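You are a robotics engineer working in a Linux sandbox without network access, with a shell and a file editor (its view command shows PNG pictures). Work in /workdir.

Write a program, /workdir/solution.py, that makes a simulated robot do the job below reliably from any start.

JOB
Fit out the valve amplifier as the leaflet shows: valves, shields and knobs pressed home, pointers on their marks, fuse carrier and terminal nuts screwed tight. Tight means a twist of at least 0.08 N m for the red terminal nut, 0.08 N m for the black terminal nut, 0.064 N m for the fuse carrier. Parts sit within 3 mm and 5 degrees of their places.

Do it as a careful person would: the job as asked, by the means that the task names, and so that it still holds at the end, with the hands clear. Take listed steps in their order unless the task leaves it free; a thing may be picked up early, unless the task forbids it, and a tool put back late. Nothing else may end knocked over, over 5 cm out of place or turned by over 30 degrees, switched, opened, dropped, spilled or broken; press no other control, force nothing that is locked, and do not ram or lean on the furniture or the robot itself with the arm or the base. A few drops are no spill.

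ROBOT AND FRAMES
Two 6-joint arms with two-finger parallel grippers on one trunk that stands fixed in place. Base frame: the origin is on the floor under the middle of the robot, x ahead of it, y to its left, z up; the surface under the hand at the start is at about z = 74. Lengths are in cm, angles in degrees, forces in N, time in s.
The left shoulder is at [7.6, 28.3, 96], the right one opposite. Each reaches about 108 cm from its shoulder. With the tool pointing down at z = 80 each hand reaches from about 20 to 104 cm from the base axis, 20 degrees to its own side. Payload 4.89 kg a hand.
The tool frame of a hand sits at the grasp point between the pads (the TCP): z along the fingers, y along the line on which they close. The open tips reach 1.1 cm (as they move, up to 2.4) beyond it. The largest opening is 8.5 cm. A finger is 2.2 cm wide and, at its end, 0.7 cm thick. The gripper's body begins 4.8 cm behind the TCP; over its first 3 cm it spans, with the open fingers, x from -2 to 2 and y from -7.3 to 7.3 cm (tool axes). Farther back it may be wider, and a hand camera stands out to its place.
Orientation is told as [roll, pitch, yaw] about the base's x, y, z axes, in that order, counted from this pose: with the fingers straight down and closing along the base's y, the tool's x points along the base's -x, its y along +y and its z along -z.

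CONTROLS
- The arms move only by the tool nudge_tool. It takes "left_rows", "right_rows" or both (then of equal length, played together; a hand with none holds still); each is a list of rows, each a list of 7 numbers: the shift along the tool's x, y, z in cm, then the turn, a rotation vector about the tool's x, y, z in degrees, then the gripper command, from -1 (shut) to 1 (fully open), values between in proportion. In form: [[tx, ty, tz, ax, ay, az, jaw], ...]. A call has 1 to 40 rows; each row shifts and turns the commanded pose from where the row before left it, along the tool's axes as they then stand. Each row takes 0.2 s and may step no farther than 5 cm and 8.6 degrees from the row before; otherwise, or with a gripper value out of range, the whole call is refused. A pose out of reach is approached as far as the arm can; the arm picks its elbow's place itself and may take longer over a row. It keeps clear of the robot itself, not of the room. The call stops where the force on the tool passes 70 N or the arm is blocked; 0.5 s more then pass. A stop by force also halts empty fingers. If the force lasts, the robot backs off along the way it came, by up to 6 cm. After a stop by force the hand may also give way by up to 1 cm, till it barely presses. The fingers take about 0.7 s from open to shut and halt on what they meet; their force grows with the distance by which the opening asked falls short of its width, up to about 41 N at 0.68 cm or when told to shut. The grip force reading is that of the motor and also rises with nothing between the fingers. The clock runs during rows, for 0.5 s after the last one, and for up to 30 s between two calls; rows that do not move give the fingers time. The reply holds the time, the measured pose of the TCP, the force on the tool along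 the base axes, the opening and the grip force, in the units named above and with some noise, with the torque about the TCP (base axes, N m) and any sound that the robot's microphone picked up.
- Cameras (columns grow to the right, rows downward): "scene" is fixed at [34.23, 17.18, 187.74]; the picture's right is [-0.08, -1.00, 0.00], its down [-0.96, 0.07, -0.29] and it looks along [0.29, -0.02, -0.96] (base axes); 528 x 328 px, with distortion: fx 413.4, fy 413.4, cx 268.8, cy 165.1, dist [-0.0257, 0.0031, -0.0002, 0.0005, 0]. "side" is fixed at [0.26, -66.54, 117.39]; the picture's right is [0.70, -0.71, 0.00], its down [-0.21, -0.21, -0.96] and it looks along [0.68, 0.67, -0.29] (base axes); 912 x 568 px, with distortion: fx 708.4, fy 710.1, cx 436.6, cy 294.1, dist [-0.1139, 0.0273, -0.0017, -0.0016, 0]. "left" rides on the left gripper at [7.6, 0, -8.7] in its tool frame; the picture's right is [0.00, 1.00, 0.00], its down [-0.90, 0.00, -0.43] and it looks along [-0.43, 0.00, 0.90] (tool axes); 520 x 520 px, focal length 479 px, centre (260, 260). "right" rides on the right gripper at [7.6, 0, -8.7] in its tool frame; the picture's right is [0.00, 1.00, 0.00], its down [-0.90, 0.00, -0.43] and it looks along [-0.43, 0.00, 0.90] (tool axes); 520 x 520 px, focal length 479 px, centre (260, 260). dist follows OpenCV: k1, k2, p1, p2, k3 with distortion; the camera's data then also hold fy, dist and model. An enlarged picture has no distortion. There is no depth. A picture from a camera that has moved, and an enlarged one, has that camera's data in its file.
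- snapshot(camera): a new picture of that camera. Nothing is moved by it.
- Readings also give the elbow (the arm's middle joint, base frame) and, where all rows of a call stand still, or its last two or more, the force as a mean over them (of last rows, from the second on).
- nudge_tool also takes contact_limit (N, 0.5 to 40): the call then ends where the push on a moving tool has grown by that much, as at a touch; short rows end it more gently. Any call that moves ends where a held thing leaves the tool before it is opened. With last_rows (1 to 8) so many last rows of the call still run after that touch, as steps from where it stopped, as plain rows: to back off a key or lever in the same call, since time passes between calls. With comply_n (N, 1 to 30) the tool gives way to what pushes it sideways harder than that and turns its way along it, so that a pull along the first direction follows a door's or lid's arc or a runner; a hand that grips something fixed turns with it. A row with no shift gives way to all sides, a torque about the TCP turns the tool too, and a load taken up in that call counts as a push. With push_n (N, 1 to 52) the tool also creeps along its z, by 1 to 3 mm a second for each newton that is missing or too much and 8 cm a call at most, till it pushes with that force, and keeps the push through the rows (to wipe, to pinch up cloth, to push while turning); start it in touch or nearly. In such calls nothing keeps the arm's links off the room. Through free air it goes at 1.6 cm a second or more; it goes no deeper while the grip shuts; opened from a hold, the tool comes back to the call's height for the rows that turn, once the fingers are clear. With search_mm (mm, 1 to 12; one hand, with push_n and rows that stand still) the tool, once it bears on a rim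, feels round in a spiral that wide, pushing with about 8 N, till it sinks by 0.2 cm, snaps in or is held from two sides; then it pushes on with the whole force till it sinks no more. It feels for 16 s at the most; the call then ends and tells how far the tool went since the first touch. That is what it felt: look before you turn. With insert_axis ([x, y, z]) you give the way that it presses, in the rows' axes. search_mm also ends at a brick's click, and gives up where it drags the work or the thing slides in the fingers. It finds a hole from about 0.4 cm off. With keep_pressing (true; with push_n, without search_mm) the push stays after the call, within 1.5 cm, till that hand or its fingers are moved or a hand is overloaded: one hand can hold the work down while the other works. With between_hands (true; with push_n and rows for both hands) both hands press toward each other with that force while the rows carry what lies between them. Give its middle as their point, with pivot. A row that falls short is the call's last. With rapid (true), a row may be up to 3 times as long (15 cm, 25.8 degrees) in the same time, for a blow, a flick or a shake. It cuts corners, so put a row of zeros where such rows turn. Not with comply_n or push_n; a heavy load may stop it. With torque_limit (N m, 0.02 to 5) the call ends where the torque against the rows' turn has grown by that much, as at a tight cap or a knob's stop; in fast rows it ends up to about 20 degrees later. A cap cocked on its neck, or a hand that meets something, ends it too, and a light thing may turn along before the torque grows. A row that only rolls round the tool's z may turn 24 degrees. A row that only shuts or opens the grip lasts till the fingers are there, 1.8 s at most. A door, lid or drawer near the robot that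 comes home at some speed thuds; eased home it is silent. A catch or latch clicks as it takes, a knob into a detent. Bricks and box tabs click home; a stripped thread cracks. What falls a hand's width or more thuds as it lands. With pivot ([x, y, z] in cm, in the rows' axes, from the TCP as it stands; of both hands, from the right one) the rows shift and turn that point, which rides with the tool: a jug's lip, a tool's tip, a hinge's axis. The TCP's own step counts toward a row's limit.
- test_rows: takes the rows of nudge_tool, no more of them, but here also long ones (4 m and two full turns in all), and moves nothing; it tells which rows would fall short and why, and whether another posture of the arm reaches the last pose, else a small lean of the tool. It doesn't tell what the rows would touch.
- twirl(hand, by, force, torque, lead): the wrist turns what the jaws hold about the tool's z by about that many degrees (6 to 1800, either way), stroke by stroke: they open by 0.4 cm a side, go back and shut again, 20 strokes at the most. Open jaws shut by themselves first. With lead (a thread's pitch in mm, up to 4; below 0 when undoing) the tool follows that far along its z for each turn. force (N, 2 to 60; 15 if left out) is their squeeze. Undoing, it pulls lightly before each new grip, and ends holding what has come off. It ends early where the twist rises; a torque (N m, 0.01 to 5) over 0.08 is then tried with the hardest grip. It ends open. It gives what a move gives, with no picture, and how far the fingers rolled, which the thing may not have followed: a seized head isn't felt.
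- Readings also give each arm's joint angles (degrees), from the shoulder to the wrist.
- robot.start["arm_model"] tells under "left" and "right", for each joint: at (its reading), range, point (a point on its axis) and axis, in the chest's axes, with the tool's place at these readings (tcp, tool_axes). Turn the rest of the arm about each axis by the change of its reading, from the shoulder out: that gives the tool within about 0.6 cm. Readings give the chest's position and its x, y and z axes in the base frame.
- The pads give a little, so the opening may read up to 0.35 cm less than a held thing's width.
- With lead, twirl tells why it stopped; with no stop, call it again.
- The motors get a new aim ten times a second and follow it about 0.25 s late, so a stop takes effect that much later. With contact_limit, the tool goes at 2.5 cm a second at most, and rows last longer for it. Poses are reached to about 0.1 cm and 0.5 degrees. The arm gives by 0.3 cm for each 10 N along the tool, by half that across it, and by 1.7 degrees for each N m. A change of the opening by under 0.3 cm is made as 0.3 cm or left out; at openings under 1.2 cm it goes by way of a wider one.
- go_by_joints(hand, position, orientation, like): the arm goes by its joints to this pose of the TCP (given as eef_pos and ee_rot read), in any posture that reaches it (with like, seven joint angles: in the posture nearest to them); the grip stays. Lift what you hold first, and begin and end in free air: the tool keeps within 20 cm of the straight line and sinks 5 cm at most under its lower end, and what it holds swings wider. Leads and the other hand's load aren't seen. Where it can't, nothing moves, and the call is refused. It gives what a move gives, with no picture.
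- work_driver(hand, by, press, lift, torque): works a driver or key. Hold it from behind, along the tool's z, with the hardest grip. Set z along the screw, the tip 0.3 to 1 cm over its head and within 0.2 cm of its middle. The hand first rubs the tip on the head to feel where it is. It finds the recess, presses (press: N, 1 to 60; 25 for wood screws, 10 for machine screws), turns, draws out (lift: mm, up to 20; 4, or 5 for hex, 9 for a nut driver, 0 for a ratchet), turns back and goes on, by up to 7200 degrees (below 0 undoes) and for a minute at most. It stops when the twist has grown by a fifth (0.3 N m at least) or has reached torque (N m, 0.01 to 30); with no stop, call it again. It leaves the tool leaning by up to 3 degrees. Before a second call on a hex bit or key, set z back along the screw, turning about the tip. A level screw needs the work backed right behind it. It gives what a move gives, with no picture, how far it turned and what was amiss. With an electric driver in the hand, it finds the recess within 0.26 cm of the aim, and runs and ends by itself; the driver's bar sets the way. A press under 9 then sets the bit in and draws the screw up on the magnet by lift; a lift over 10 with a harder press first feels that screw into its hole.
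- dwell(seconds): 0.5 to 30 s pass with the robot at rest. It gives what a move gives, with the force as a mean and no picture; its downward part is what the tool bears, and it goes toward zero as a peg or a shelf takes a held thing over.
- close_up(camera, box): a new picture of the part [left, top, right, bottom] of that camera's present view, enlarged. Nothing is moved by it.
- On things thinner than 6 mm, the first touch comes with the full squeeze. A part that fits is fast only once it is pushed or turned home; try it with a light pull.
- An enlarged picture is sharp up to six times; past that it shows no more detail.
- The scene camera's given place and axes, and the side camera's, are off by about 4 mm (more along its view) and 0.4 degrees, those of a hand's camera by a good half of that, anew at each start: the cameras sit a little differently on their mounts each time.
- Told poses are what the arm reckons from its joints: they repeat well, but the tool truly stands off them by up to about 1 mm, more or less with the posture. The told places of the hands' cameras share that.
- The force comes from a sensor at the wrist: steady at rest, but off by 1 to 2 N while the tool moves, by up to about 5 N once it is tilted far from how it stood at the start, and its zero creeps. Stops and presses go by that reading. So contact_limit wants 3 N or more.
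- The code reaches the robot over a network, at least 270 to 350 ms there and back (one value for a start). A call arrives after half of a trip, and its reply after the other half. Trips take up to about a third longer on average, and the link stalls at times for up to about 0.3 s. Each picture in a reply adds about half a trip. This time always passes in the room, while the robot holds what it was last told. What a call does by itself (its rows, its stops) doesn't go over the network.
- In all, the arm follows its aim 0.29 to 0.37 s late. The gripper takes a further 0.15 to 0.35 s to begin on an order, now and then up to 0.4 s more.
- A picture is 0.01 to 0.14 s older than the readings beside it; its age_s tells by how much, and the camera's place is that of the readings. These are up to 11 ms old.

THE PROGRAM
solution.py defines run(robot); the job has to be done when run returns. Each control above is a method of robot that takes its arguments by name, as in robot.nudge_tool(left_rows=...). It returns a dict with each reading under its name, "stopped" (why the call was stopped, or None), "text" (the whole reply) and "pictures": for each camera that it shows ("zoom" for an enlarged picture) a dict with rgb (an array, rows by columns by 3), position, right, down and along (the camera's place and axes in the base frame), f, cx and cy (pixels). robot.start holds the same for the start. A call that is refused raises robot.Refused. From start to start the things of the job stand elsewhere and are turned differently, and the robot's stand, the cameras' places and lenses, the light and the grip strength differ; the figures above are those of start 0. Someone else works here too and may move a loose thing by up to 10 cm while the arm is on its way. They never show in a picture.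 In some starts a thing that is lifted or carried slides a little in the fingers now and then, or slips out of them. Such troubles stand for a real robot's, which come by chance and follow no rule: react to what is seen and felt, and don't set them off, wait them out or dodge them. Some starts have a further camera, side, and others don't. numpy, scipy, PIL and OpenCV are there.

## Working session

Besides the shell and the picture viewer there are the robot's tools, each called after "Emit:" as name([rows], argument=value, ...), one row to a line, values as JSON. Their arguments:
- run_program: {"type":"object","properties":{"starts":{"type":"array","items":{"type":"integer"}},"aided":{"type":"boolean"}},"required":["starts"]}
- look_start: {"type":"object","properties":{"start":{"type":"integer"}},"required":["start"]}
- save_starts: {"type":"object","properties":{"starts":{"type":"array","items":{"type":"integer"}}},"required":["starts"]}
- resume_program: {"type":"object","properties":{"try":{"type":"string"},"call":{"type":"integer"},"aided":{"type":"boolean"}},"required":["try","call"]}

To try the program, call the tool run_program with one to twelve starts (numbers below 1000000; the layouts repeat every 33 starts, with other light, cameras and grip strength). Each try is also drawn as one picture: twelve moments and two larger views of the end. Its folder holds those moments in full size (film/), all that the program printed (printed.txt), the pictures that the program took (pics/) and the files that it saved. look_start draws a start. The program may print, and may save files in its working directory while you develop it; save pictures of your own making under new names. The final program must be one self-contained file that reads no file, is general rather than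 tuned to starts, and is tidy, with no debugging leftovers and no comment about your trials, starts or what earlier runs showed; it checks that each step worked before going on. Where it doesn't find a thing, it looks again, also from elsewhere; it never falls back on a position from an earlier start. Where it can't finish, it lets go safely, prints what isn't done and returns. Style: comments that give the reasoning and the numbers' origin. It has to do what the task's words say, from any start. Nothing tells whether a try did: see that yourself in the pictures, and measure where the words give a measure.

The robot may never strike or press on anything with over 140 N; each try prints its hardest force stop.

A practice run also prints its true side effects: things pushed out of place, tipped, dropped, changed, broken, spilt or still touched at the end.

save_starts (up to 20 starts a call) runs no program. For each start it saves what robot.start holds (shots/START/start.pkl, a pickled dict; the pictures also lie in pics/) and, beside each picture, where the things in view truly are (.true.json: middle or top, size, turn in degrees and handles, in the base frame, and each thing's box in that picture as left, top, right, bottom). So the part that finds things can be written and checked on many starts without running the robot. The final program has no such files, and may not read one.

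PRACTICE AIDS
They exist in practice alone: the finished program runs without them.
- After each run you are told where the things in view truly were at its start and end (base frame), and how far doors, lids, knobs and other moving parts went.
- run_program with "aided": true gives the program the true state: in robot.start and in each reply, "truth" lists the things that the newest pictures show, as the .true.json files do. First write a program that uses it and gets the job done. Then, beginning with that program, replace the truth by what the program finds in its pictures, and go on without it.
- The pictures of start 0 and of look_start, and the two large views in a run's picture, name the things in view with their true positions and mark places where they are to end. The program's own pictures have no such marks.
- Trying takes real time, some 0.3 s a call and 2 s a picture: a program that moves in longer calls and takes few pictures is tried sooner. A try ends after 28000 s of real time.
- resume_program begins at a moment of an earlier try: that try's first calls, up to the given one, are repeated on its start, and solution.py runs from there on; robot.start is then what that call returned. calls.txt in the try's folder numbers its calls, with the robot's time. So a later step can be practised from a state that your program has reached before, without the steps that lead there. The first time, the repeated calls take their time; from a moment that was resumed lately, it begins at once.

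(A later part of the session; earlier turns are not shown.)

```bash
cd /workdir; cat src/70_arms.py
```

```text
# ----------------------------------------------------------------------------
# Moving the arms
# ----------------------------------------------------------------------------

# Per row: a little under the 5 cm and 8.6 degrees that nudge_tool allows.
FREE_STEP, CARRY_STEP, NEAR_STEP, TURN_STEP = 4.7, 3.5, 2.0, 8.2
MAX_ROWS = 40
# Room kept on the way. The arm cuts corners and lags, by up to a centimetre.
TRAVEL_ROOM = 1.6
# The growth of the force that counts as a touch; the sensor is off by 2 N on the move.
TOUCH = 4.5

# Where an idle hand waits: off the table's front corner, out of the other one's way.
PARKED = {hand: Pose(np.array([33, SIDE[hand] * 58, TABLE_HEIGHT + 30]), tool_axes(0, 0, 0)) for hand in HANDS}

# Directions from which a camera may look at a place: up to 66 degrees off the vertical.
LOOKOUTS = np.array([UP] + [
    np.cos(np.radians(lean)) * UP + np.sin(np.radians(lean)) * heading(a)
    for lean in (11, 22, 33, 44, 55, 66) for a in middles(min(lean // 2 + 1, 20)) * 360])


def line(start, end):
    """The straight path between two poses, as a function of 0..1."""
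    about = turn_between(start.R, end.R)
    return lambda t: Pose(start.p + t[:, None] * (end.p - start.p), start.R @ turn(t[:, None] * about))


def joint_path(hand, poses):
    """The path through these poses that is straight in the joints, so that it
    stays within reach and within the joints' ranges."""
    joints = posture(hand, stack(poses)).joints
    way = np.append(0, np.cumsum(length(np.diff(joints, axis=0) * [1, 1, 1, 0.4, 0.4, 0.2]) + 1e-6))
    return lambda t: tool_pose(hand, np.stack([np.interp(t * way[-1], way, q) for q in joints.T], -1))


def paced(path, step):
    """Poses along a path, a row apart, with a gentle start and end."""
    t = np.linspace(0, 1, 301)
    poses = path(t)
    effort = np.maximum(length(np.diff(poses.p, axis=0)) / step,
                        length(turn_between(poses.R[:-1], poses.R[1:])) / TURN_STEP)
    effort = np.append(0, np.cumsum(effort + 1e-9))
    for count in itertools.count(1):
        pace = np.minimum(1, 0.4 * np.minimum(np.arange(count) + 1, count - np.arange(count)))
        if pace.sum() >= effort[-1]:
            return path(np.interp(np.cumsum(pace) * effort[-1] / pace.sum(), effort, t))


def inward(hand, point):
    """The level direction from a point to the arm's shoulder."""
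    return unit((SHOULDER * [1, SIDE[hand], 1] - point) * [1, 1, 0])


def raised(hand, pose, height):
    """The pose lifted to this height, and drawn towards the shoulder as far as it
    must be to stay within reach."""
    p = pose.p + max(height - pose.p[2], 0) * UP + np.arange(0, 30, 0.5)[:, None] * inward(hand, pose.p)
    reached = posture(hand, Pose(p, np.broadcast_to(pose.R, (len(p), 3, 3)))).slack > -1
    return Pose(p[reached.argmax()], pose.R) if reached.any() else pose


class Link:
    """The robot's controls and its newest readings."""

    def __init__(self, robot):
        self.robot, self.reading = robot, robot.start
        self.snaps = 0  # how often a push fit was heard to go home

    def call(self, control, **arguments):
        try:
            reply = getattr(self.robot, control)(**arguments)
        except self.robot.Refused as refusal:
            raise Trouble(f"{control} was refused: {refusal}") from None
        if "left_eef_pos" in reply:
            self.reading = reply
        self.snaps += "snap" in str(reply.get("heard"))
        return reply


class Arm:
    def __init__(self, hand, link, bench):
        self.hand, self.link, self.bench = hand, link, bench
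        self.other = None
        self.asked_opening = FULL_OPENING
        self.held, self.held_width = None, 0.0
        self.mount = IDENTITY  # how the camera sits against its told place

    def read(self, name):
        return np.array(self.link.reading[f"{self.hand}_{name}"], float)

    @property
    def pose(self):
        return Pose(self.read("eef_pos"), tool_axes(*self.read("ee_rot")))

    @property
    def opening(self):
        return float(np.clip(self.read("grip_width"), 0, FULL_OPENING))

    def solids(self):
        return arm_solids(self.hand, self.pose, self.opening)

    def load(self):
        """What the hand holds, where it is now."""
        return self.held and Part(self.held.shape, compose(self.pose, self.held.pose))

    def obstacles(self, but=()):
        return self.bench.obstacles(but) + self.bench.cloths + self.other.solids()

    def room(self, poses, obstacles, opening=None, with_load=True):
        """For each pose, the least gap between the obstacles and the arm, the
        hand and what it carries; -1 if it is out of reach."""
        centres, radii = hand_spheres(opening or (self.opening if self.held else self.asked_opening))
        if self.held and with_load:
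            load, load_radii = self.held.spheres()
            centres, radii = np.vstack([centres, load]), np.append(radii, load_radii)
        arm_centres, arm_radii = arm_spheres(self.hand, poses)
        gap = clearance(obstacles, np.concatenate([place(poses, centres), arm_centres], -2),
                        np.append(radii, arm_radii))
        return np.where(posture(self.hand, poses).slack > -5, gap, -1)

    def rows(self, *legs):
        """Rows from the present pose through these stacks of poses."""
        p, R = map(np.concatenate, zip(stack([self.pose]), *legs))
        shifts = (np.diff(p, axis=0)[:, None] @ R[:-1])[:, 0]
        return [self.row(*step) for step in zip(shifts, turn_between(R[:-1], R[1:]))]

    def row(self, shift=(0, 0, 0), about=(0, 0, 0)):
        jaw = np.clip(2 * self.asked_opening / FULL_OPENING - 1, -1, 1)
        return [float(a) for a in (*shift, *about, jaw)]

    def nudge(self, rows, **options):
        for first in range(0, len(rows), MAX_ROWS):
            reply = self.link.call("nudge_tool", **{self.hand + "_rows": rows[first:first + MAX_ROWS]},
                                   **options)
            if reply["stopped"]:
                break
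        return reply

    def follow(self, path, step):
        """Runs along a path through free air, and checks that it got there."""
        poses = paced(path, step)
        reply = self.nudge(self.rows(poses) + [self.row()])
        self.check_grip()
        if reply["stopped"]:
            raise Trouble(f"the {self.hand} arm was stopped on its way: {reply['stopped']}")
        if length(self.pose.p - poses.p[-1]) > 1.5:
            raise Trouble(f"the {self.hand} arm fell short of where it was sent")

    def move(self, goal, step=NEAR_STEP):
        self.follow(line(self.pose, goal), step)

    def feel(self, start, goal, step):
        """Goes to a start close by and from there straight to the goal, unless it
        touches something first; tells whether it did."""
        legs = paced(line(self.pose, start), step), paced(line(start, goal), step)
        reply = self.nudge(self.rows(*legs), contact_limit=TOUCH)
        self.check_grip()
        return bool(reply["stopped"])

    def push(self, force, along=np.zeros(3), **search):
        """Pushes straight down with this force, moves along so far with it, and eases off again."""
        down = -self.pose.R[2]
        self.nudge([self.row(along @ self.pose.R / 8)] * 8, push_n=force, insert_axis=down.tolist(), **search)
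        self.check_grip()
        # The arm gives 0.3 cm for each 10 N. A search takes that load off by itself.
        if not search:
            self.nudge([self.row(-0.016 * force * down)] * 2)

    def grip(self, opening):
        self.asked_opening = opening
        return self.nudge([self.row()])

    def take(self, part):
        """Notes a part that the fingers have shut on, and so drawn into their middle plane."""
        by_ends = abs(part.axis[1]) > 0.7
        pose = swung(part.pose, unit(part.axis * (Y if by_ends else X + UP)), part.middle)
        self.held, self.held_width = Part(part.shape, shifted(pose, -part.middle * Y)), self.opening

    def holds(self):
        return self.opening > 0.6 * self.held_width

    def check_grip(self):
        if self.held and not self.holds():
            raise Trouble(f"the {self.held.shape.name} has slipped out of the fingers")

    def twirl(self, degrees, torque):
        """Turns what is between the fingers along its thread. Gives how far the fingers
        rolled before the twist rose to this torque, or None if it never did."""
        reply = self.link.call("twirl", hand=self.hand, by=degrees, force=15, torque=torque,
                               lead=float(np.sign(degrees)) * THREAD_PITCH)
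        self.asked_opening = self.opening
        return abs(reply["fingers rolled"]) if "torque" in (reply["stopped"] or "") else None

    def in_the_open(self, pose, obstacles):
        """The pose, lifted straight up out of a narrow place if it is in one."""
        lifted = stack([raised(self.hand, pose, pose.p[2] + k) for k in range(12)])
        room = self.room(lifted, obstacles)
        room[np.minimum.accumulate(room) < min(room[0], 0.5) - 0.3] = -1
        return pick_out(lifted, np.minimum(room, TRAVEL_ROOM).argmax())

    def route(self, start, goal, obstacles):
        """The lowest free path between two poses, or None. A low path is short,
        and what may slip from the fingers on it does not fall far."""
        ends = self.room(stack([start, goal]), obstacles) - 0.15
        halfway = pick_out(joint_path(self.hand, [start, goal])(np.array([0.5])), 0)
        for height, back in ((0, 0), (8, 0), (13, 0), (18, 0), (23, 0), (18, 15), (29, 0),
                             (29, 15), (36, 0), (36, 25), (45, 10)):
            height += TABLE_HEIGHT
            stops = [start, raised(self.hand, start, height), raised(self.hand, goal, height), goal]
            if back:
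                stops.insert(2, raised(self.hand, shifted(halfway, -back * X), height))
            path = joint_path(self.hand, stops)
            poses = path(np.linspace(0, 1, 70))
            # Near its ends a path can't have more room than they have.
            wanted = np.minimum.reduce([np.full(70, TRAVEL_ROOM)] + [
                room + 0.15 * length(poses.p - end.p) for room, end in zip(ends, (start, goal))])
            if (self.room(poses, obstacles) >= wanted).all():
                return path
        return None

    def try_travel(self, goal):
        """Goes to the goal if there is a free way; tells whether there was. Narrow
        places are left and entered in moves of their own, which cut no corners."""
        obstacles = self.obstacles()
        start, end = (self.in_the_open(pose, obstacles) for pose in (self.pose, goal))
        path = self.route(start, end, obstacles)
        if path is not None:
            if length(start.p - self.pose.p) > 0.5:
                self.move(start)
            self.follow(path, CARRY_STEP if self.held else FREE_STEP)
            if length(end.p - goal.p) > 0.5:
                self.move(goal)
        return path is not None

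    def travel(self, goal):
        if not self.try_travel(goal):
            raise Trouble(f"there is no free way for the {self.hand} arm")

    def park(self):
        if length(self.pose.p - PARKED[self.hand].p) > 5:
            self.travel(PARKED[self.hand])

    def look_at(self, target, distance, cost, facing=None):
        """Goes to the best free pose from which the camera looks at the target; tells whether
        there is one. `cost` rates the camera's places; 1 is worth as much as a 120 degree move."""
        rolls = np.arange(0, 360, 30)
        eyes = np.repeat(target + distance * LOOKOUTS, len(rolls), 0)
        axes = axes_about(unit(target - eyes), X) @ turn(np.tile(rolls, len(LOOKOUTS))[:, None] * UP)
        poses = compose(Pose(eyes, axes), inverse(CAMERA))
        there = posture(self.hand, poses)
        way = np.abs(there.joints - posture(self.hand, self.pose).joints).max(-1)
        costs = np.repeat(cost(target + distance * LOOKOUTS), len(rolls)) + way / 120
        if facing is not None:
            costs += angle(axes[..., 1] * [1, 1, 0], facing) / 30
        order = [k for k in np.argsort(costs) if there.slack[k] > 2 and np.isfinite(costs[k])]
        obstacles = self.obstacles()
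        for first in range(0, len(order), 30):
            batch = pick_out(poses, order[first:first + 30])
            free = self.room(batch, obstacles, FULL_OPENING) > TRAVEL_ROOM + 0.6
            if free.any() and self.try_travel(pick_out(batch, free.argmax())):
                return True
        return False

    def picture(self, enlarged=False):
        if enlarged:
            picture = self.link.call("close_up", camera=self.hand, box=[130, 130, 390, 390])["pictures"]["zoom"]
        else:
            picture = self.link.call("snapshot", camera=self.hand)["pictures"][self.hand]
        view = View(picture, self.hand, self.mount)
        view.reading = self.pose
        view.blockers = finger_solids(view.tool, self.opening) + self.other.solids()
        return view
```

```bash
cd /workdir; cat src/75_plans.py
```

```text
# ----------------------------------------------------------------------------
# Choosing how to take a part from one place to another
# ----------------------------------------------------------------------------

# A part is held across its diameter, so its axis lies in the pads' plane. The slant
# is the angle from the tool's z to the part's foot, towards the camera. With a slant
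# of 45 degrees a lying part is picked up and stood upright with the hand leaning
# equally far, and the camera sees its foot. Only to get it out of a tight spot may a
# short part be held by its two ends; such a grip has no slant.
Grips = namedtuple("Grips", "held width slant cost")
# `pick` and `put` are the tool's poses at the two ends, each with the pose from
# which the hand comes in. `goal` is where that leaves the part.
Stop = namedtuple("Stop", "tool above")
Plan = namedtuple("Plan", "cost hand pick put goal opening width")

# How finely grips are tried: the step of the roll about the part's axis, the depths of
# the part's axis behind the fingertips, and the room left between pad and part as the
# hand comes down. In a tight spot a pad may graze the part, which then rolls aside.
Search = namedtuple("Search", "roll_step depths rooms")
ROOMY = Search(15, (0.05, 0.3, 0.6, 1.0, 1.4, 1.9), (0.55, 0.3))
TIGHT = Search(6, (0.05, 0.25, 0.45, 0.7), (0.25, 0.1))
# The hand comes down on a part, and leaves it, from this far off.
APPROACH = 5.0
# A cloth's outline is measured to about half a centimetre, and a pad is 0.7 cm thick.
CLOTH_ROOM = 0.2
# Straight ahead and about halfway out, both arms can lean the hand any way.
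EASY_PLACE = (50, 0)


@lru_cache
def grips_of(shape, search):
    """The ways to hold a shape. A grip is the better, the longer the line on which
    the pads touch it, even if they are 1.5 mm off their aim."""
    s = np.arange(0.025, shape.length, 0.05)
    radii = np.array([shape.radius_at(a) for a in s])
    # Pins, domes and a nut's collar are no places to hold; a fuse's stem is, at a pinch.
    holdable = radii > (0 if shape is FUSE_CARRIER and search is TIGHT else min(0.85 * shape.radius, 1.4))
    heights = np.arange(shape.length - 0.15, 0, -0.6 if shape.length > 5 else -0.3)
    found = []
    for slant, height, depth in itertools.product(range(-135, 181, 15), heights, search.depths):
        R = turn((180 + slant) * Y)
        across, inward = np.abs((s - height) * R[0, 2]), depth - (s - height) * R[2, 2]
        # How far inside the pad's outline each point of the axis lies.
        inside = np.minimum.reduce([PAD_HALF_WIDTH - across, inward, PAD_LENGTH - inward])
        radius = radii[inside > -0.1].max()
        touched = (inside > 0.15) & (radii > radius - 0.06) & holdable
        held = Pose((tip_reach(2 * radius) - depth) * UP - height * R[:, 2], R)
        if touched.sum() > 5 and clearance(Part(shape, held).solids(), *hand_spheres(2 * radius + 0.5)) > 0.2:
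            # A grip also suffers from being far off the middle, and from being at the pads' very edge.
            cost = (1.2 * max(1 - 0.05 * touched.sum() / min(2.6, 0.75 * shape.length), 0)
                    + 0.2 * max(abs(s[touched].mean() - shape.length / 2) - 1.5, 0)
                    + 1.5 * max(min(0.8, 0.6 * radius) - inside[touched].max(), 0))
            found.append((held, round(2 * radius, 2), slant, cost))
    if search is TIGHT and shape in (RED_NUT, BLACK_NUT, FUSE_CARRIER, KNOB, SHIELD):
        for x, depth in itertools.product((0, -0.6, 0.6), search.depths[-2:]):
            foot = np.array([x, -shape.length / 2, tip_reach(shape.length) - depth])
            found.append((Pose(foot, axes_about(Y)), shape.length, np.nan, 1.5 + abs(x) - depth))
    held, *rest = zip(*found)
    return Grips(stack(held), *map(np.array, rest))


@lru_cache
def padded_hand(width, room):
    """The hand's spheres with the fingers open, but reaching as far as when they shut
    on this width. They are enlarged by a margin that grows from nothing at the tips."""
    centres, radii = hand_spheres(width + 2 * room)
    centres = centres + (tip_reach(width) - tip_reach(width + 2 * room)) * UP
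    behind_tips = tip_reach(width) - centres[:, 2]
    return centres, radii + min(0.8, 2.7 * room) * np.clip((behind_tips - 2) / 8, 0, 1)


class Planner:
    def __init__(self, bench):
        self.bench = bench
        self.failed = []  # poses of the tool in which something did not work

    def obstacles(self, hand, but):
        other = HANDS[1 - HANDS.index(hand)]
        return self.bench.obstacles(but) + arm_solids(other, PARKED[other], FULL_OPENING)

    def rate(self, hand, tools, widths, room, obstacles):
        """The cost of each of these poses of the tool; infinite where it can't be."""
        slack = posture(hand, tools).slack
        lean = angle(tools.R[..., 2], -UP)
        costs = 0.6 * (lean / 60) ** 2 + np.clip(6 - slack, 0, 6) / 12
        costs[(slack < -1) | (lean > 80)] = np.inf
        for tool in self.failed:
            costs += 1.5 * ((length(tools.p - tool.p) < 1.5) & (dot(tools.R[..., 2], tool.R[:, 2]) > 0.98)
                            & (np.abs(dot(tools.R[..., 1], tool.R[:, 1])) > 0.9))
        for width in np.unique(widths):
            centres, radii = padded_hand(width, room)
            # The fingertips rule out most poses, so they are tried first.
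            these, tips = (widths == width) & np.isfinite(costs), centres[:, 2] > tip_reach(width) - 1
            spheres = place(pick_out(tools, these), centres[tips]), radii[tips]
            # A cloth that lies at the fingertips would be pinched and carried along.
            costs[these] += np.where((clearance(obstacles, *spheres) > room / 6)
                                     & (clearance(self.bench.cloths, *spheres) > CLOTH_ROOM), 0, np.inf)
            these &= np.isfinite(costs)
            poses = pick_out(tools, these)
            arm_centres, arm_radii = arm_spheres(hand, poses)
            spheres = np.concatenate([place(poses, centres), arm_centres], -2), np.append(radii, arm_radii + 1)
            gap = clearance(obstacles, *spheres)
            # To the rest of the hand a cloth gives way, but it is better left alone.
            into_cloth = np.maximum(0.5 - clearance(self.bench.cloths, *spheres), 0)
            costs[these] += np.where((gap > room / 6) & (into_cloth < 2.5),
                                     2 * np.maximum(0.45 - gap, 0) + 1.2 * into_cloth, np.inf)
        return costs

    def stop(self, hand, tool, part, width, room, obstacles, upright_only=False):
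        """The stop at this pose of the tool, or None. The open hand must be able to
        come in past the part, and the part to leave with the hand: straight up if
        that can be, else along the fingers."""
        centres, radii = padded_hand(width, room)
        load, load_radii = part.spheres()
        for way in (UP, -tool.R[:, 2])[:1 if upright_only else 2]:
            wish = shifted(tool, APPROACH * way)
            above = raised(hand, shifted(wish, (tool.p[2] - wish.p[2]) * UP), wish.p[2])
            poses = line(tool, above)(np.linspace(0, 1, 6))
            gaps = clearance(obstacles, load + (poses.p - tool.p)[:, None], load_radii)
            if (length(above.p - wish.p) < 1.6 and gaps.min() > min(gaps[0], 0) - 0.15
                    and clearance(obstacles + part.solids(), place(poses, centres), radii).min() > 0):
                return Stop(tool, above)
        return None

    def transfer(self, part, goals, search=ROOMY, slants=None, keyed=False, but=()):
        """The best plan that brings the part to one of the goals, which are pairs of a
        pose and a cost, or None. Unless it is keyed, it may roll about its axis."""
        grips = grips_of(part.shape, search)
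        chosen = np.isin(grips.slant, slants) | (slants is None)
        held, widths = pick_out(grips.held, chosen), grips.width[chosen]
        hold = inverse(Pose(held.p[:, None], held.R[:, None]))
        rolled = axes_about(part.axis) @ turn(np.arange(0, 360, search.roll_step)[:, None] * UP)
        picks = compose(Pose(part.pose.p, rolled), hold)
        own = np.repeat(grips.cost[chosen, None], len(rolled), 1)
        if keyed:
            # The pointer stands out from a knob's side, so it should not lie under a pad.
            own += 1.5 * (np.abs(dot(picks.R[..., 1], part.pose.R[:, 0])) > 0.75)
        widths = np.broadcast_to(widths[:, None], own.shape)
        best, least = None, np.inf
        for room, hand in itertools.product(search.rooms, HANDS):
            obstacles = self.obstacles(hand, [part, *but])
            taking = own + ROOMY.rooms[0] - room + self.rate(hand, picks, widths, room, obstacles)
            rows = np.nonzero(taking.min(1) < least)[0]
            for goal, goal_cost in goals if len(rows) else ():
                puts = compose(Pose(goal.p, goal.R @ part.pose.R.T @ rolled), pick_out(hold, rows))
                putting = goal_cost + self.rate(hand, puts, widths[rows], room, obstacles)
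                costs = taking[rows][:, :, None] + putting[:, None]
                if keyed:
                    costs[:, ~np.eye(len(rolled), dtype=bool)] = np.inf
                costs = costs.reshape(len(rows), -1)
                for k in np.argsort(costs.min(1))[:12]:
                    if costs[k].min() >= least:
                        break
                    i, j = divmod(costs[k].argmin(), len(rolled))
                    width = widths[rows[k], 0]
                    pick = self.stop(hand, pick_out(picks, (rows[k], i)), part, width, room, obstacles)
                    put = pick and self.stop(hand, pick_out(puts, (k, j)), Part(part.shape, goal),
                                             width, room, obstacles, upright_only=True)
                    if put:
                        least = costs[k].min()
                        best = Plan(least, hand, pick, put, goal, width + 2 * room, width)
        return best

    def onto_seat(self, part, step, seat):
        """A plan that takes the part straight to its seat, or None. A threaded one
        only has to be set on its thread; it can be taken afresh to turn it."""
        goal = shifted(self.bench.home(step, seat), step.thread * UP)
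        knob = part.shape is KNOB
        return self.transfer(part, [(goal, 0)], slants=[0] if knob else range(61), keyed=knob)

    def from_above(self, part, tips, width, room, rolls=(0,), closing=None):
        """The best hand to come down on a part, with the fingertips at this point when
        they are this far apart, and its stop. It must be free to roll on by these angles, and should
        close along this direction. Beyond an upright hand's reach it may lean a little."""
        best, least = (None, None), np.inf
        for hand, lean in itertools.product(HANDS, np.arange(0, 12, 1.5)):
            obstacles = self.obstacles(hand, [part, part.seat])
            axes = turn(lean * np.cross(UP, inward(hand, part.top))) @ tool_axes(0, 0, 0)
            axes = axes @ turn(np.arange(0, 360, 15)[:, None] * UP)
            tools = Pose(tips - tip_reach(width) * axes[..., 2], axes)
            costs = lean / 3 + self.rate(hand, tools, np.full(len(axes), width), room, obstacles)
            costs = np.mean([np.roll(costs, -roll // 15) for roll in rolls], 0)
            costs += np.abs(posture(hand, tools).joints[:, 5] - rolls[-1] / 2) / 400
            if closing is not None:
                costs += 3 * np.abs(dot(axes[..., 0], closing))
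            if costs.min() < least:
                tool = pick_out(tools, costs.argmin())
                best, least = (hand, Stop(tool, raised(hand, tool, tool.p[2] + APPROACH))), costs.min()
        return best

    def put_down(self, hand, held, width):
        """The best stop at which the part in this hand can be set down on the table."""
        obstacles, rolls = self.obstacles(hand, []), turn(np.arange(0, 360, 10)[:, None] * UP)
        best, least = None, np.inf
        for goal, goal_cost in self.resting_goals(held):
            tools = compose(Pose(goal.p, goal.R @ rolls), inverse(held.pose))
            # Set down from 3 mm up, a part comes to no harm, and the fingers may be just as far past it.
            costs = goal_cost + self.rate(hand, shifted(tools, 0.3 * UP), np.full(len(rolls), width), 0.55, obstacles)
            if costs.min() < least:
                tool = pick_out(tools, costs.argmin())
                best, least = Stop(tool, shifted(tool, APPROACH * UP)), costs.min()
        if best is None:
            raise Trouble(f"the {held.shape.name} can't be set down as it is held")
        return best

    def free_place(self, part):
        """A level place in front of the board that both hands reach with ease, clear of other things."""
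        span = part.shape.length / 2 + 2
        xy = grid(np.arange(TABLE[0][0] + span + 3, BOARD[0][0] - span, 1.5), np.arange(-36, 37, 3))
        points = self.bench.at(*xy.T, 0)
        others = [solid for other in self.bench.parts if other is not part for solid in other.solids()]
        crowding = 3 - clearance(others + self.bench.cloths, points[:, None] + UP, span + 3)
        return points[(crowding + length(points[:, :2] - EASY_PLACE) / 20).argmin()]

    def resting_goals(self, part):
        """Poses in which the part can rest at a free place. A stubby one should stand."""
        shape, spot = part.shape, self.free_place(part)
        goals = [(Pose(spot, np.eye(3)), 0)] if shape.stubby else []
        for axis in heading(middles(8) * 360):
            foot = spot + shape.radius * UP - axis * shape.length / 2
            goals.append((Pose(foot, axes_about(axis)), 5 * shape.stubby))
        return goals

    def aside(self, part, but=()):
        """A plan that lays the part down where it can be taken in any way, or None."""
        goals = self.resting_goals(part)
        return self.transfer(part, goals, ROOMY, but=but) or self.transfer(part, goals, TIGHT, but=but)

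    def next_move(self, part, step, seat):
        """The plan to carry out next, and whether it ends on the seat: a detour by
        way of a free place pays if the straight way needs a very poor grip."""
        straight = self.onto_seat(part, step, seat)
        if straight and straight.cost < 2.6:
            return straight, True
        aside = self.aside(part)
        if straight and aside:
            before, part.pose = part.pose, aside.goal
            onward = self.onto_seat(part, step, seat)
            part.pose = before
            if not onward or aside.cost + onward.cost + 0.8 > straight.cost:
                aside = None
        return (aside, False) if aside else (straight, True)

    def in_the_way(self, part):
        """A loose neighbour that keeps the hand from this part and can be taken away."""
        def nearness(other):
            return clearance(other.solids(), *part.spheres()) + length(other.middle - part.middle) / 10

        for other in sorted((a for a in self.bench.loose() if a is not part), key=nearness)[:3]:
            if self.aside(part, but=[other]) and self.aside(other):
                return other
        return None

    def way_out(self, part):
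        """A plan to draw a part over its ground to where it can be taken, or None. The fingertips
        bear on its top; if it lies they sit astride its thickest stretch, so that it can't roll."""
        s = middles(20) * part.shape.length
        s = np.average(s, weights=[part.shape.radius_at(a) ** 4 for a in s])
        radius, lies = part.shape.radius_at(s), abs(part.axis[2]) < 0.5
        tips = part.pose.p + s * part.axis + 0.75 * radius * UP if lies else part.middle + part.shape.length / 2 * UP
        width = round(1.3 * radius, 1) * lies
        hand, stop = self.from_above(part, tips, width, 0.05, closing=np.cross(part.axis, UP))
        if hand is None or not (lies or part.shape.stubby):
            return None
        obstacles, (centres, radii) = self.obstacles(hand, [part]), part.spheres()
        start, plans = part.pose, []
        for distance, way in itertools.product((4, 8), heading(bearing(part.axis) + np.arange(0, 360, 45))):
            shifts = np.linspace(0, distance, 9)[:, None] * way
            gaps = clearance(obstacles + self.bench.cloths, centres + 0.2 * UP + shifts[:, None], radii)
            path = Pose(start.p + shifts, np.tile(start.R, (9, 1, 1)))
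            tools = Pose(stop.tool.p + shifts, np.tile(stop.tool.R, (9, 1, 1)))
            if (gaps.min() > min(gaps[0], 0) - 0.1 and np.ptp(float_height(self.bench, part.shape, path)) < 0.2
                    and within(self.bench.local(part.middle + shifts[-1]), TABLE, -part.shape.length / 2)
                    and np.isfinite(self.rate(hand, tools, np.full(9, width), 0.05, obstacles)).all()):
                part.pose = pick_out(path, -1)
                if onward := self.aside(part):
                    plans.append(Plan(onward.cost + distance / 10, hand, stop, None, part.pose, width, width))
                part.pose = start
        return min(plans, key=lambda plan: plan.cost, default=None)
```

```bash
cd /workdir; cat src/80_looking.py
```

```text
# ----------------------------------------------------------------------------
# Looking
# ----------------------------------------------------------------------------

# The left camera's tour; the right one's is its mirror image. Each stop has a target in
# the bench frame, a distance, the camera's lean and the way it leans, and for three views
# of the chassis the way that the picture's foot faces, so that the mount can be told.
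TOUR = [((-27, 13, 0), 42, 0, 0, None),
        ((-3, 5, DECK), 27, 25, 180, 0),
        ((-3, 6, DECK), 25, 15, 200, -100),
        ((-3, 8, DECK), 25, 30, 120, 90),
        ((10, 27, 0), 40, 10, 120, None),
        ((13, 41, 0), 42, 12, 150, None),
        ((-3, 44, 0), 42, 0, 0, None),
        ((-25, 38, 0), 42, 0, 0, None),
        ((-9, 24, 0), 40, 20, 180, None)]
# From this near a pixel is under half a millimetre, and the fingertips stay 8 cm off.
CLOSE, WIDE = 21, 38
# From here one hand looks at the other's work, with its fingers 20 cm clear of it.
ACROSS = 33


def leaning(lean, towards):
    return np.cos(np.radians(lean)) * UP + np.sin(np.radians(lean)) * heading(towards)


class Scout:
    """Takes the pictures that tell where things are, and keeps the bench up to date."""

    def __init__(self, link, bench, arms):
        self.link, self.bench, self.arms = link, bench, arms
        self.casts = {}
        self.last_seen = {}  # for each shape, where a part went missing

    def arm_for(self, point):
        return self.arms["left" if point[1] > 0 else "right"]

    def prepare(self, view):
        view.expect(self.bench.obstacles(but=self.bench.loose()))
        classify(view, self.casts[view.source])
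        return view

    def look(self, arm, target, distance, cost, facing=None):
        """Moves a camera to look at the target, and takes a picture."""
        arm.other.park()
        if not arm.look_at(target, distance, cost, facing):
            raise Trouble(f"the {arm.hand} camera can't get near enough to look")
        # Out here the fingers can open again, which they do as the arm moves on.
        arm.asked_opening = FULL_OPENING
        return arm.picture()

    def tour(self):
        views = []
        for arm in self.arms.values():
            side = SIDE[arm.hand]
            for (x, y, z), distance, lean, towards, facing in TOUR:
                target, wish = self.bench.at(x, side * y, z), self.bench.frame.R @ leaning(lean, side * towards)
                views.append(self.look(arm, target, distance, lambda eyes: angle(eyes - target, wish) / 12,
                                       None if facing is None else heading(side * facing)))
        return views

    def scene(self):
        return View(self.link.call("snapshot", camera="scene")["pictures"]["scene"], "scene")

    def locate_bench(self):
        """Finds the board from above and then the chassis from close by. If that fails,
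        the board is sought afresh, with the arms out of the way and in the hands'
        pictures too. Gives those pictures and the mounts of their cameras."""
        views, overview = [], View(self.link.robot.start["pictures"]["scene"], "scene")
        for _ in range(3):
            self.bench.frame, outline = find_board([overview] + views)
            if outline > 0.35:
                views = self.tour()
                find_sockets(self.bench, views)
                mounts, edges = calibrate(self.bench, views)
                if edges > 0.55:
                    return views, mounts
            for arm in self.arms.values():
                arm.park()
            overview = self.scene()
        raise Trouble("the chassis does not show clearly in the pictures")

    def survey(self):
        """Finds the chassis, the cameras' mounts, the leaflet, the cloths and the parts."""
        bench = self.bench
        views, mounts = self.locate_bench()
        for view in views:
            view.expect(bench.furniture()[:-2])
        for hand, arm in self.arms.items():
            arm.mount = mounts[hand]
            self.casts[hand] = colour_cast([view for view in views if view.source == hand])
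        for view in views:
            classify(view, self.casts[view.source])
        leaflet, outline = find_leaflet(bench, views)
        bench.leaflet = leaflet if outline > 0.3 else None
        views = [self.prepare(view) for view in views]
        bench.cloths = find_cloths(bench, views)
        bench.parts += find_parts(bench, views, KIT)

    def views_of(self, point, distance, axis=UP):
        """Pictures of a place, one after the other, each from a new side. Something that
        lies there along this axis is seen from its two ends first."""
        obstacles = [a for a in self.bench.obstacles() if a.distance(point) > 1]
        used = []

        def cost(eyes):
            rays = unit(eyes - point)
            costs = np.abs(angle(rays, UP) - 36) / 20 + 4 * hidden(obstacles, point, eyes)
            costs += sum(np.maximum(50 - angle(rays, ray), 0) / 12 for ray in used)
            if len(used) < 2 and abs(axis[2]) < 0.5:
                end = -np.sign(dot(used[0], axis)) * dot(rays, axis) if used else np.abs(dot(rays, axis))
                costs += 4 * np.maximum(0.6 - end, 0)
            return costs

        arm = self.arm_for(point)
        while True:
            view = self.prepare(self.look(arm, point, distance, cost))
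            used.append(unit(view.camera.p - point))
            yield view

    def forget(self, part):
        self.bench.parts.remove(part)
        self.last_seen[part.shape] = part.middle

    def examine(self, part):
        """Measures a loose part from close by, with its neighbours. If it is not there
        any more, it is forgotten. Tells whether it is there."""
        views = []
        for view in itertools.islice(self.views_of(part.middle, CLOSE, part.axis), 4):
            views.append(view)
            if len(views) > 1:
                seen, score = measured(self.bench, part, views)
                if score < LEAST_MERIT or (score > SURE_MERIT and way_up_is_clear(seen, views)):
                    break
        if score < CLOSE_MERIT:
            self.forget(part)
            self.bench.parts += find_parts(self.bench, views, self.bench.missing(), part.middle, 14)
            return False
        part.pose = seen.pose
        for other in self.bench.loose():
            if other is not part and all(view.shows(other.middle) for view in views):
                seen, edges = fitted(other, views, [0.5] * 3 + [0.3] * 3)
                if merit(self.bench, seen, views, edges) > SURE_MERIT:
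                    other.pose = seen.pose
        return True

    def search(self, shape):
        """Looks for what is missing till a part of this shape turns up: round where
        one was last seen, and then all over the table."""
        bench, views, last_seen = self.bench, [], self.last_seen.pop(shape, None)
        if last_seen is not None:
            last_seen = np.append(last_seen[:2], TABLE_HEIGHT + 3)
            views += itertools.islice(self.views_of(last_seen, WIDE), 3)
            bench.parts += find_parts(bench, views, bench.missing(), last_seen, 20)
        if shape in bench.missing():
            views += map(self.prepare, self.tour())
            # With so many views it also shows which of the other parts have been moved.
            bench.parts = [part for part in bench.parts if part.seat]
            bench.parts += find_parts(bench, views, bench.missing())

    def confirm(self, part, view):
        """The loose part as one more view shows it. It rests where it did, so it can
        only have shifted on the level and turned."""
        points, _, seen = part.shape.edges(part.pose.p, part.axis, view.camera.p)
        if (seen & view.shows(points)).sum() < 0.3 * seen.sum():
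            return part
        seen, edges = fitted(part, [view], [0.4, 0.4, 0.02, 0.01, 0.01, 0.2])
        if merit(self.bench, seen, [view], edges) < LEAST_MERIT or length(seen.middle - part.middle) > 0.6:
            raise Trouble(f"the {part.shape.name} is no longer where it was")
        return seen

    def put_right(self, view, seat):
        """The view, with its camera put right by the seats in it, this one counting most.
        If they are off by more than a camera can be, it is the chassis that has shifted."""
        bench = self.bench
        loads = [solid for arm in self.arms.values() if arm.held for solid in arm.load().solids()]
        view.expect(bench.obstacles(but=SEATS) + loads)
        outline = bench_outlines(bench, view, SEATS)
        if len(outline[0]) > 50 and support([find_edges(view, *outline, 0.25)], 0.1) < 0.45:
            drag, edges = find_drag(bench, view)
            spot = np.array([[seat.x, seat.y, 0]])
            if edges > 0.45 and length(place(drag, spot) - spot) > 0.35:
                bench.drag_chassis(drag)
                view.expect(bench.obstacles(but=SEATS) + loads)
        near = [a for a in SEATS if np.hypot(a.x - seat.x, a.y - seat.y) < 9]
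        drift = np.zeros(3)
        for reach in (0.25, 0.15, 0.1):
            outlines = [bench_outlines(bench, view, seats) for seats in (near, [seat])]
            found = [find_edges(view, *outline, reach) for outline in outlines if len(outline[0]) > 5]
            if found:
                step = robust_step(-np.vstack([a.normals for a in found]), found, reach / 2, drift, [0.07] * 3)
                view.camera, view.tool = shifted(view.camera, step), shifted(view.tool, step)
                drift += step
        return self.prepare(view)

    def view_of_seat(self, arm, seat):
        return self.put_right(arm.picture(), seat)

    def side_views(self, arm, seat):
        """What this arm holds over the seat, as the other hand sees it across the first one's
        line of sight, which tells how far along that line it is. Empty if it can't look."""
        load = arm.load()
        marks = np.vstack([np.linspace(load.pose.p, load.top, 4), self.bench.foot_of(seat) + seat.shape.length * UP])
        sight = compose(arm.pose, CAMERA).p - load.middle
        solids = self.bench.obstacles(but=[seat, *(a for a in self.bench.parts if a.seat is seat)]) + arm.solids()

        def cost(eyes):
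            unseen = np.mean([hidden(solids, mark, eyes) for mark in marks], 0)
            apart = angle(eyes - marks[0], sight)
            return np.where((unseen < 0.7) & (np.abs(apart - 90) < 50), 5 * unseen + np.abs(apart - 90) / 25, np.inf)

        if not arm.other.look_at(marks.mean(0), ACROSS, cost):
            return []
        view = self.put_right(arm.other.picture(enlarged=True), seat)
        arm.other.park()
        return [view]

    def inspect(self, part, step, arm=None):
        """Measures a part that should be on its seat, first from where this arm is. What
        is missing or looks wrong is looked at from other sides too. If the part is not
        there, it is forgotten. Tells whether it is there."""
        bench, seat, views = self.bench, part.seat, []
        others = self.views_of(part.middle, CLOSE)
        for _ in range(3):
            view = self.put_right(arm.picture() if arm and not views else next(others), seat)
            view.expect(bench.obstacles(but=[part]))
            views.append(view)
            seen, edges = seen_on_seat(bench, step, seat, views)
            there = edges > max(bareness(bench, seen, seat, views), LEAST_MERIT)
            if there and edges > SURE_MERIT and not bench.misfit(replace(part, pose=seen.pose), step):
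                break
        if there:
            part.pose = seen.pose
        else:
            self.forget(part)
        return there
```

```bash
cd /workdir; cat src/85_handling.py src/90_job.py; cat dev/opt.py dev/build.py
```

```text
# ----------------------------------------------------------------------------
# Handling the parts
# ----------------------------------------------------------------------------

# A held part waits this far above its seat while it is measured.
HOVER = 1.3
# Push fits take 45 N at the most, and the pads hold about 30 N along a part.
DRAW_PUSH, START_PUSH, GRIP_PUSH, FINGER_PUSH = 5, 7, 30, 49


class Fitter:
    """The moves that touch a part."""

    def __init__(self, link, bench, arms, scout, planner):
        self.link, self.bench, self.arms = link, bench, arms
        self.scout, self.planner = scout, planner

    def approach(self, part, plan):
        """Lowers the hand onto a loose part, after a last look at it. Gives the arm,
        the pose from which it came down, and the part's pose in the tool frame."""
        arm = self.arms[plan.hand]
        arm.other.park()
        arm.asked_opening = plan.opening
        arm.travel(plan.pick.above)
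        view = self.scout.prepare(arm.picture())
        seen = self.scout.confirm(part, view)
        change = compose(seen.pose, inverse(part.pose))
        tool, above = (view.aim(compose(change, pose)) for pose in plan.pick)
        part.pose = seen.pose
        if arm.feel(above, tool, 0.4):
            # Just short of the goal it is only the ground under the fingertips.
            if length(arm.pose.p - tool.p) > 0.35:
                self.planner.failed.append(plan.pick.tool)
                arm.move(above)
                raise Trouble(f"the hand met something on its way to the {part.shape.name}")
            arm.move(shifted(arm.pose, 0.3 * unit(above.p - tool.p)))
        return arm, above, compose(inverse(arm.pose), view.aim(part.pose))

    def pick(self, part, plan):
        """Takes the part and lifts it. Gives the arm."""
        arm, above, pose = self.approach(part, plan)
        arm.grip(0)
        # The opening may read up to 0.35 cm less than the width.
        if not -0.4 < (opening := arm.opening) - plan.width < 0.25:
            self.planner.failed.append(plan.pick.tool)
            arm.grip(plan.opening)
            arm.move(above)
            raise Trouble(f"the fingers shut to {opening:.1f} cm on the {part.shape.name}")
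        arm.take(Part(part.shape, pose))
        self.bench.parts.remove(part)
        arm.move(above)
        return arm

    def draw_out(self, part, plan):
        """Draws a part over its ground with a light push of the fingertips."""
        by = plan.goal.p - part.pose.p
        arm = self.approach(part, plan)[0]
        arm.push(DRAW_PUSH, by)
        part.pose = shifted(part.pose, by)
        self.withdraw(arm)

    def leave(self, arm, seat=None):
        """Notes the held part as standing where it is now."""
        part = replace(arm.load(), seat=seat)
        self.bench.parts.append(part)
        arm.held = None
        return part

    def withdraw(self, arm):
        arm.move(raised(arm.hand, arm.pose, arm.pose.p[2] + APPROACH))

    def put_down(self, arm):
        """Sets the held part down at a free place, feeling for the table."""
        width = arm.opening
        stop = self.planner.put_down(arm.hand, arm.held, round(width, 1))
        arm.travel(stop.above)
        if not arm.feel(stop.above, shifted(stop.tool, 0.6 * UP), 0.4):
            arm.feel(arm.pose, shifted(stop.tool, -0.3 * UP), 0.15)
        self.leave(arm)
        arm.grip(width + 1.2)
        self.withdraw(arm)

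    def line_up(self, arm, step, seat, in_doubt):
        """The pose of the tool that holds the part just over its seat. One picture shows both,
        so that the errors of the camera's place drop out. If the part seems to have slid, the other
        hand looks too. If that pose is far from the present one, the hand goes there and looks again."""
        name = step.shape.name
        for _ in range(4):
            views = [self.scout.view_of_seat(arm, seat)]
            seen, edges = in_hand(arm.held, views)
            slid = max(length(seen.pose.p - arm.held.pose.p), length(seen.top - arm.held.top))
            if in_doubt or slid > 0.2 or edges < CLOSE_MERIT:
                seen, edges = in_hand(arm.held, views + self.scout.side_views(arm, seat))
            if edges < LEAST_MERIT:
                raise Trouble(f"the {name} can't be made out between the fingers")
            arm.held, in_doubt = seen, False
            now = compose(views[0].tool, seen.pose)
            goal = shifted(self.bench.home(step, seat), (step.rim - step.home + HOVER) * UP)
            if step.shape is not KNOB:
                goal = Pose(goal.p, swung(now, UP, now.p).R)
            tool = views[0].aim(compose(goal, inverse(seen.pose)))
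            ends = stack([tool, shifted(tool, -HOVER * UP)])
            if arm.room(ends, arm.obstacles(), with_load=False).min() < -0.1:
                raise Trouble(f"the {name} has slid too far in the fingers")
            if length(goal.p - now.p) < 0.45 and length(turn_between(goal.R, now.R)) < 3:
                return tool
            arm.move(tool)
        raise Trouble(f"the {name} does not come to rest over the {seat.name}")

    def insert(self, arm, plan, step, seat):
        """Lowers the held part into its seat. A push fit is pushed home as far as the
        grip can, and a threaded part is set on its thread. Gives the part."""
        snaps, travel = self.link.snaps, step.rim - step.home - step.thread
        arm.travel(raised(arm.hand, plan.put.tool, plan.put.tool.p[2] + travel + HOVER))
        for attempt in range(3):
            start = self.line_up(arm, step, seat, attempt > 0)
            arm.feel(start, shifted(start, -(HOVER + travel + 0.3) * UP), 0.2 if travel < 3 else 0.3)
            arm.push(START_PUSH if step.thread else GRIP_PUSH)
            if self.link.snaps > snaps or start.p[2] - arm.pose.p[2] > HOVER + 0.3:
                part = self.leave(arm, seat)
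                part.fast = self.link.snaps > snaps and not step.thread
                return part
            arm.move(start)
        raise Trouble(f"the {step.shape.name} does not find its way onto the {seat.name}")

    def come_down(self, part, tips, width, **wishes):
        """Lowers a hand from above till its fingertips are at this point on a part
        that stands on its seat. Gives the arm."""
        hand, stop = self.planner.from_above(part, tips, width, 0.55 if width else 0.05, **wishes)
        if hand is None:
            raise Trouble(f"no hand can get at the {part.shape.name} from above")
        arm = self.arms[hand]
        arm.other.park()
        arm.travel(shifted(stop.above, 0.5 * UP))
        arm.grip(width and width + 1.1)
        view = self.scout.view_of_seat(arm, part.seat)
        tool, above = map(view.aim, stop)
        if arm.feel(above, tool, 0.3) and width and arm.pose.p[2] > tool.p[2] + 0.4:
            raise Trouble(f"the hand met something on its way to the {part.shape.name}")
        return arm

    def press(self, part):
        """Presses a part home with the shut fingertips on its top. No push fit takes more
        than this, so one that stays silent was home before. Gives the arm."""
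        arm = self.come_down(part, part.top, 0)
        arm.push(FINGER_PUSH)
        part.fast = True
        self.withdraw(arm)
        return arm

    def screw(self, part, step, arm=None):
        """Screws a part tight, with the hand that still holds it from above if there
        is one. Gives the arm."""
        if arm is None:
            grip = part.shape.sections[-1]
            arm = self.come_down(part, part.pose.p + (grip.s0 + 0.2) * UP, 2 * grip.r0, rolls=range(0, 181, 15))
        if part.fast:
            # It went tight before it was home, so it sits askew: back it off first.
            arm.twirl(-720, 2 * step.torque)
        # A call gives about three turns, and the longest thread has six and a half.
        # It is tight once a fresh grip can't turn it any farther.
        rolled = (arm.twirl(1800, step.torque) for _ in range(7))
        part.fast = any(degrees is not None and degrees < 60 for degrees in rolled)
        self.withdraw(arm)
        return arm

    def turn_to_mark(self, knob):
        """Turns a knob on its shaft till it points at its mark. Gives the arm."""
        error, width = self.bench.pointer_error(knob), 2 * KNOB.radius
        arm = self.come_down(knob, knob.pose.p + 0.5 * UP, width, rolls=(0, -15 * round(error / 15)))
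        arm.grip(0)
        arm.move(Pose(arm.pose.p, turn(error * UP) @ arm.pose.R))
        arm.grip(width + 1.1)
        self.withdraw(arm)
        return arm
# ----------------------------------------------------------------------------
# The job
# ----------------------------------------------------------------------------

# Moves and mishaps allowed for one seat. Clearing the way, laying the part down to
# take it anew, setting it in and pressing it come to four without any mishap.
ATTEMPTS = 14
# Plans cost about 1 with room to spare, and this much with the hand deep in a cloth or after two failures.
POOR_PLAN = 4.5


class Job:
    def __init__(self, robot):
        self.link, self.bench = Link(robot), Bench()
        self.arms = {hand: Arm(hand, self.link, self.bench) for hand in HANDS}
        self.arms["left"].other, self.arms["right"].other = self.arms["right"], self.arms["left"]
        self.scout, self.planner = Scout(self.link, self.bench, self.arms), Planner(self.bench)
        self.fitter = Fitter(self.link, self.bench, self.arms, self.scout, self.planner)
        self.to_do = [(step, seat) for step in STEPS for seat in step.seats]

    def next_part(self, step):
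        """A loose part for this step, just examined. Of like parts, the left one
        goes to the left seat, so that the arms keep to their sides."""
        onward = step.seats[-1].y - step.seats[0].y
        for _ in range(4):
            if not self.bench.loose(step.shape):
                self.scout.search(step.shape)
            if parts := self.bench.loose(step.shape):
                part = min(parts, key=lambda part: onward * self.bench.local(part.middle)[1])
                if self.scout.examine(part):
                    return part
        raise Trouble(f"the {step.shape.name} is nowhere to be seen")

    def clear_the_way(self, part):
        """Frees a part that no hand can take well, by drawing it out or by taking a neighbour
        away. Tells whether either can be done."""
        if plan := self.planner.way_out(part):
            self.fitter.draw_out(part, plan)
        elif other := self.planner.in_the_way(part):
            if self.scout.examine(other) and (aside := self.planner.aside(other)):
                self.fitter.put_down(self.fitter.pick(other, aside))
        return bool(plan or other)

    def fetch(self, step, seat):
        """Brings a part to the seat, or else does what has to come first."""
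        part = self.next_part(step)
        plan, straight = self.planner.next_move(part, step, seat)
        if (plan is None or plan.cost > POOR_PLAN) and self.clear_the_way(part):
            return
        if plan is None:
            raise Trouble(f"no hand can get at the {part.shape.name}")
        if not straight:
            self.fitter.put_down(self.fitter.pick(part, plan))
        else:
            arm = self.fitter.pick(part, plan)
            part = self.fitter.insert(arm, plan, step, seat)
            if step.thread and angle(arm.pose.R[:, 2], -UP) < 2:
                self.fitter.screw(part, step, arm)
            else:
                arm.grip(plan.opening)
                self.fitter.withdraw(arm)
            self.scout.inspect(part, step, arm)

    def make_good(self, part, step):
        """Does what a part on its seat still needs."""
        if abs(self.bench.pointer_error(part)) > POINTER_TOLERANCE:
            arm = self.fitter.turn_to_mark(part)
        elif step.thread:
            arm = self.fitter.screw(part, step)
        else:
            arm = self.fitter.press(part)
        self.scout.inspect(part, step, arm)

    def free_hands(self):
        """Gets the hands out of narrow places and empty, after something went wrong."""
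        for arm in self.arms.values():
            if arm.held and not arm.holds():
                self.scout.last_seen[arm.held.shape] = arm.load().pose.p
                arm.held = None
            if arm.room(stack([arm.pose]), arm.obstacles())[0] < 1:
                with suppress(Trouble):
                    self.fitter.withdraw(arm)
            if arm.held:
                self.fitter.put_down(arm)

    def recover(self, step, seat):
        """Frees the hands. A part that was lost over its seat may have fallen into it."""
        self.free_hands()
        home, lost_at = self.bench.home(step, seat), self.scout.last_seen.get(step.shape)
        if lost_at is not None and length((lost_at - home.p)[:2]) < 1.5:
            self.bench.parts.append(Part(step.shape, home, seat))
            del self.scout.last_seen[step.shape]
        if part := self.bench.on_seat(step, seat):
            self.scout.inspect(part, step)

    def fit(self, step, seat):
        """Works at one seat till its part is home, whatever goes wrong on the way."""
        mishap = None
        for _ in range(ATTEMPTS):
            try:
                if mishap:
                    self.recover(step, seat)
                    mishap = None
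                if part := self.bench.on_seat(step, seat):
                    self.make_good(part, step)
                else:
                    self.fetch(step, seat)
            except Trouble as trouble:
                mishap = trouble
                continue
            part = self.bench.on_seat(step, seat)
            flaw = self.bench.flaw(part, step) if part else f"is not on the {seat.name}"
            if flaw is None:
                return
        raise mishap or Trouble(f"the {step.shape.name} {flaw}")

    def work(self):
        self.scout.survey()
        while self.to_do:
            self.fit(*self.to_do[0])
            self.to_do.pop(0)

    def finish(self):
        self.free_hands()
        for arm in self.arms.values():
            arm.park()


def run(robot):
    job = Job(robot)
    for stage in (job.work, job.finish):
        try:
            stage()
        except Trouble as trouble:
            print(f"Stopped: {trouble}.")
    for step, seat in job.to_do:
        print(f"Not done: the {step.shape.name} on the {seat.name}.")
    if not job.to_do:
        print("The amplifier is fitted out.")
_SKIP = True; ATTEMPTS = 8
"""Concatenate src/*.py (and optional dev footers) into a file."""
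import sys,glob
def source(extra=()):
    parts=[open(f).read().strip('\n') for f in sorted(glob.glob('/workdir/src/*.py'))]+[open(f).read() for f in extra]
    return '\n\n\n'.join(parts)+'\n'
if __name__=='__main__':
    open('/workdir/solution.py','w').write(source(sys.argv[1:]))
    compile(open('/workdir/solution.py').read(),'solution.py','exec')
```

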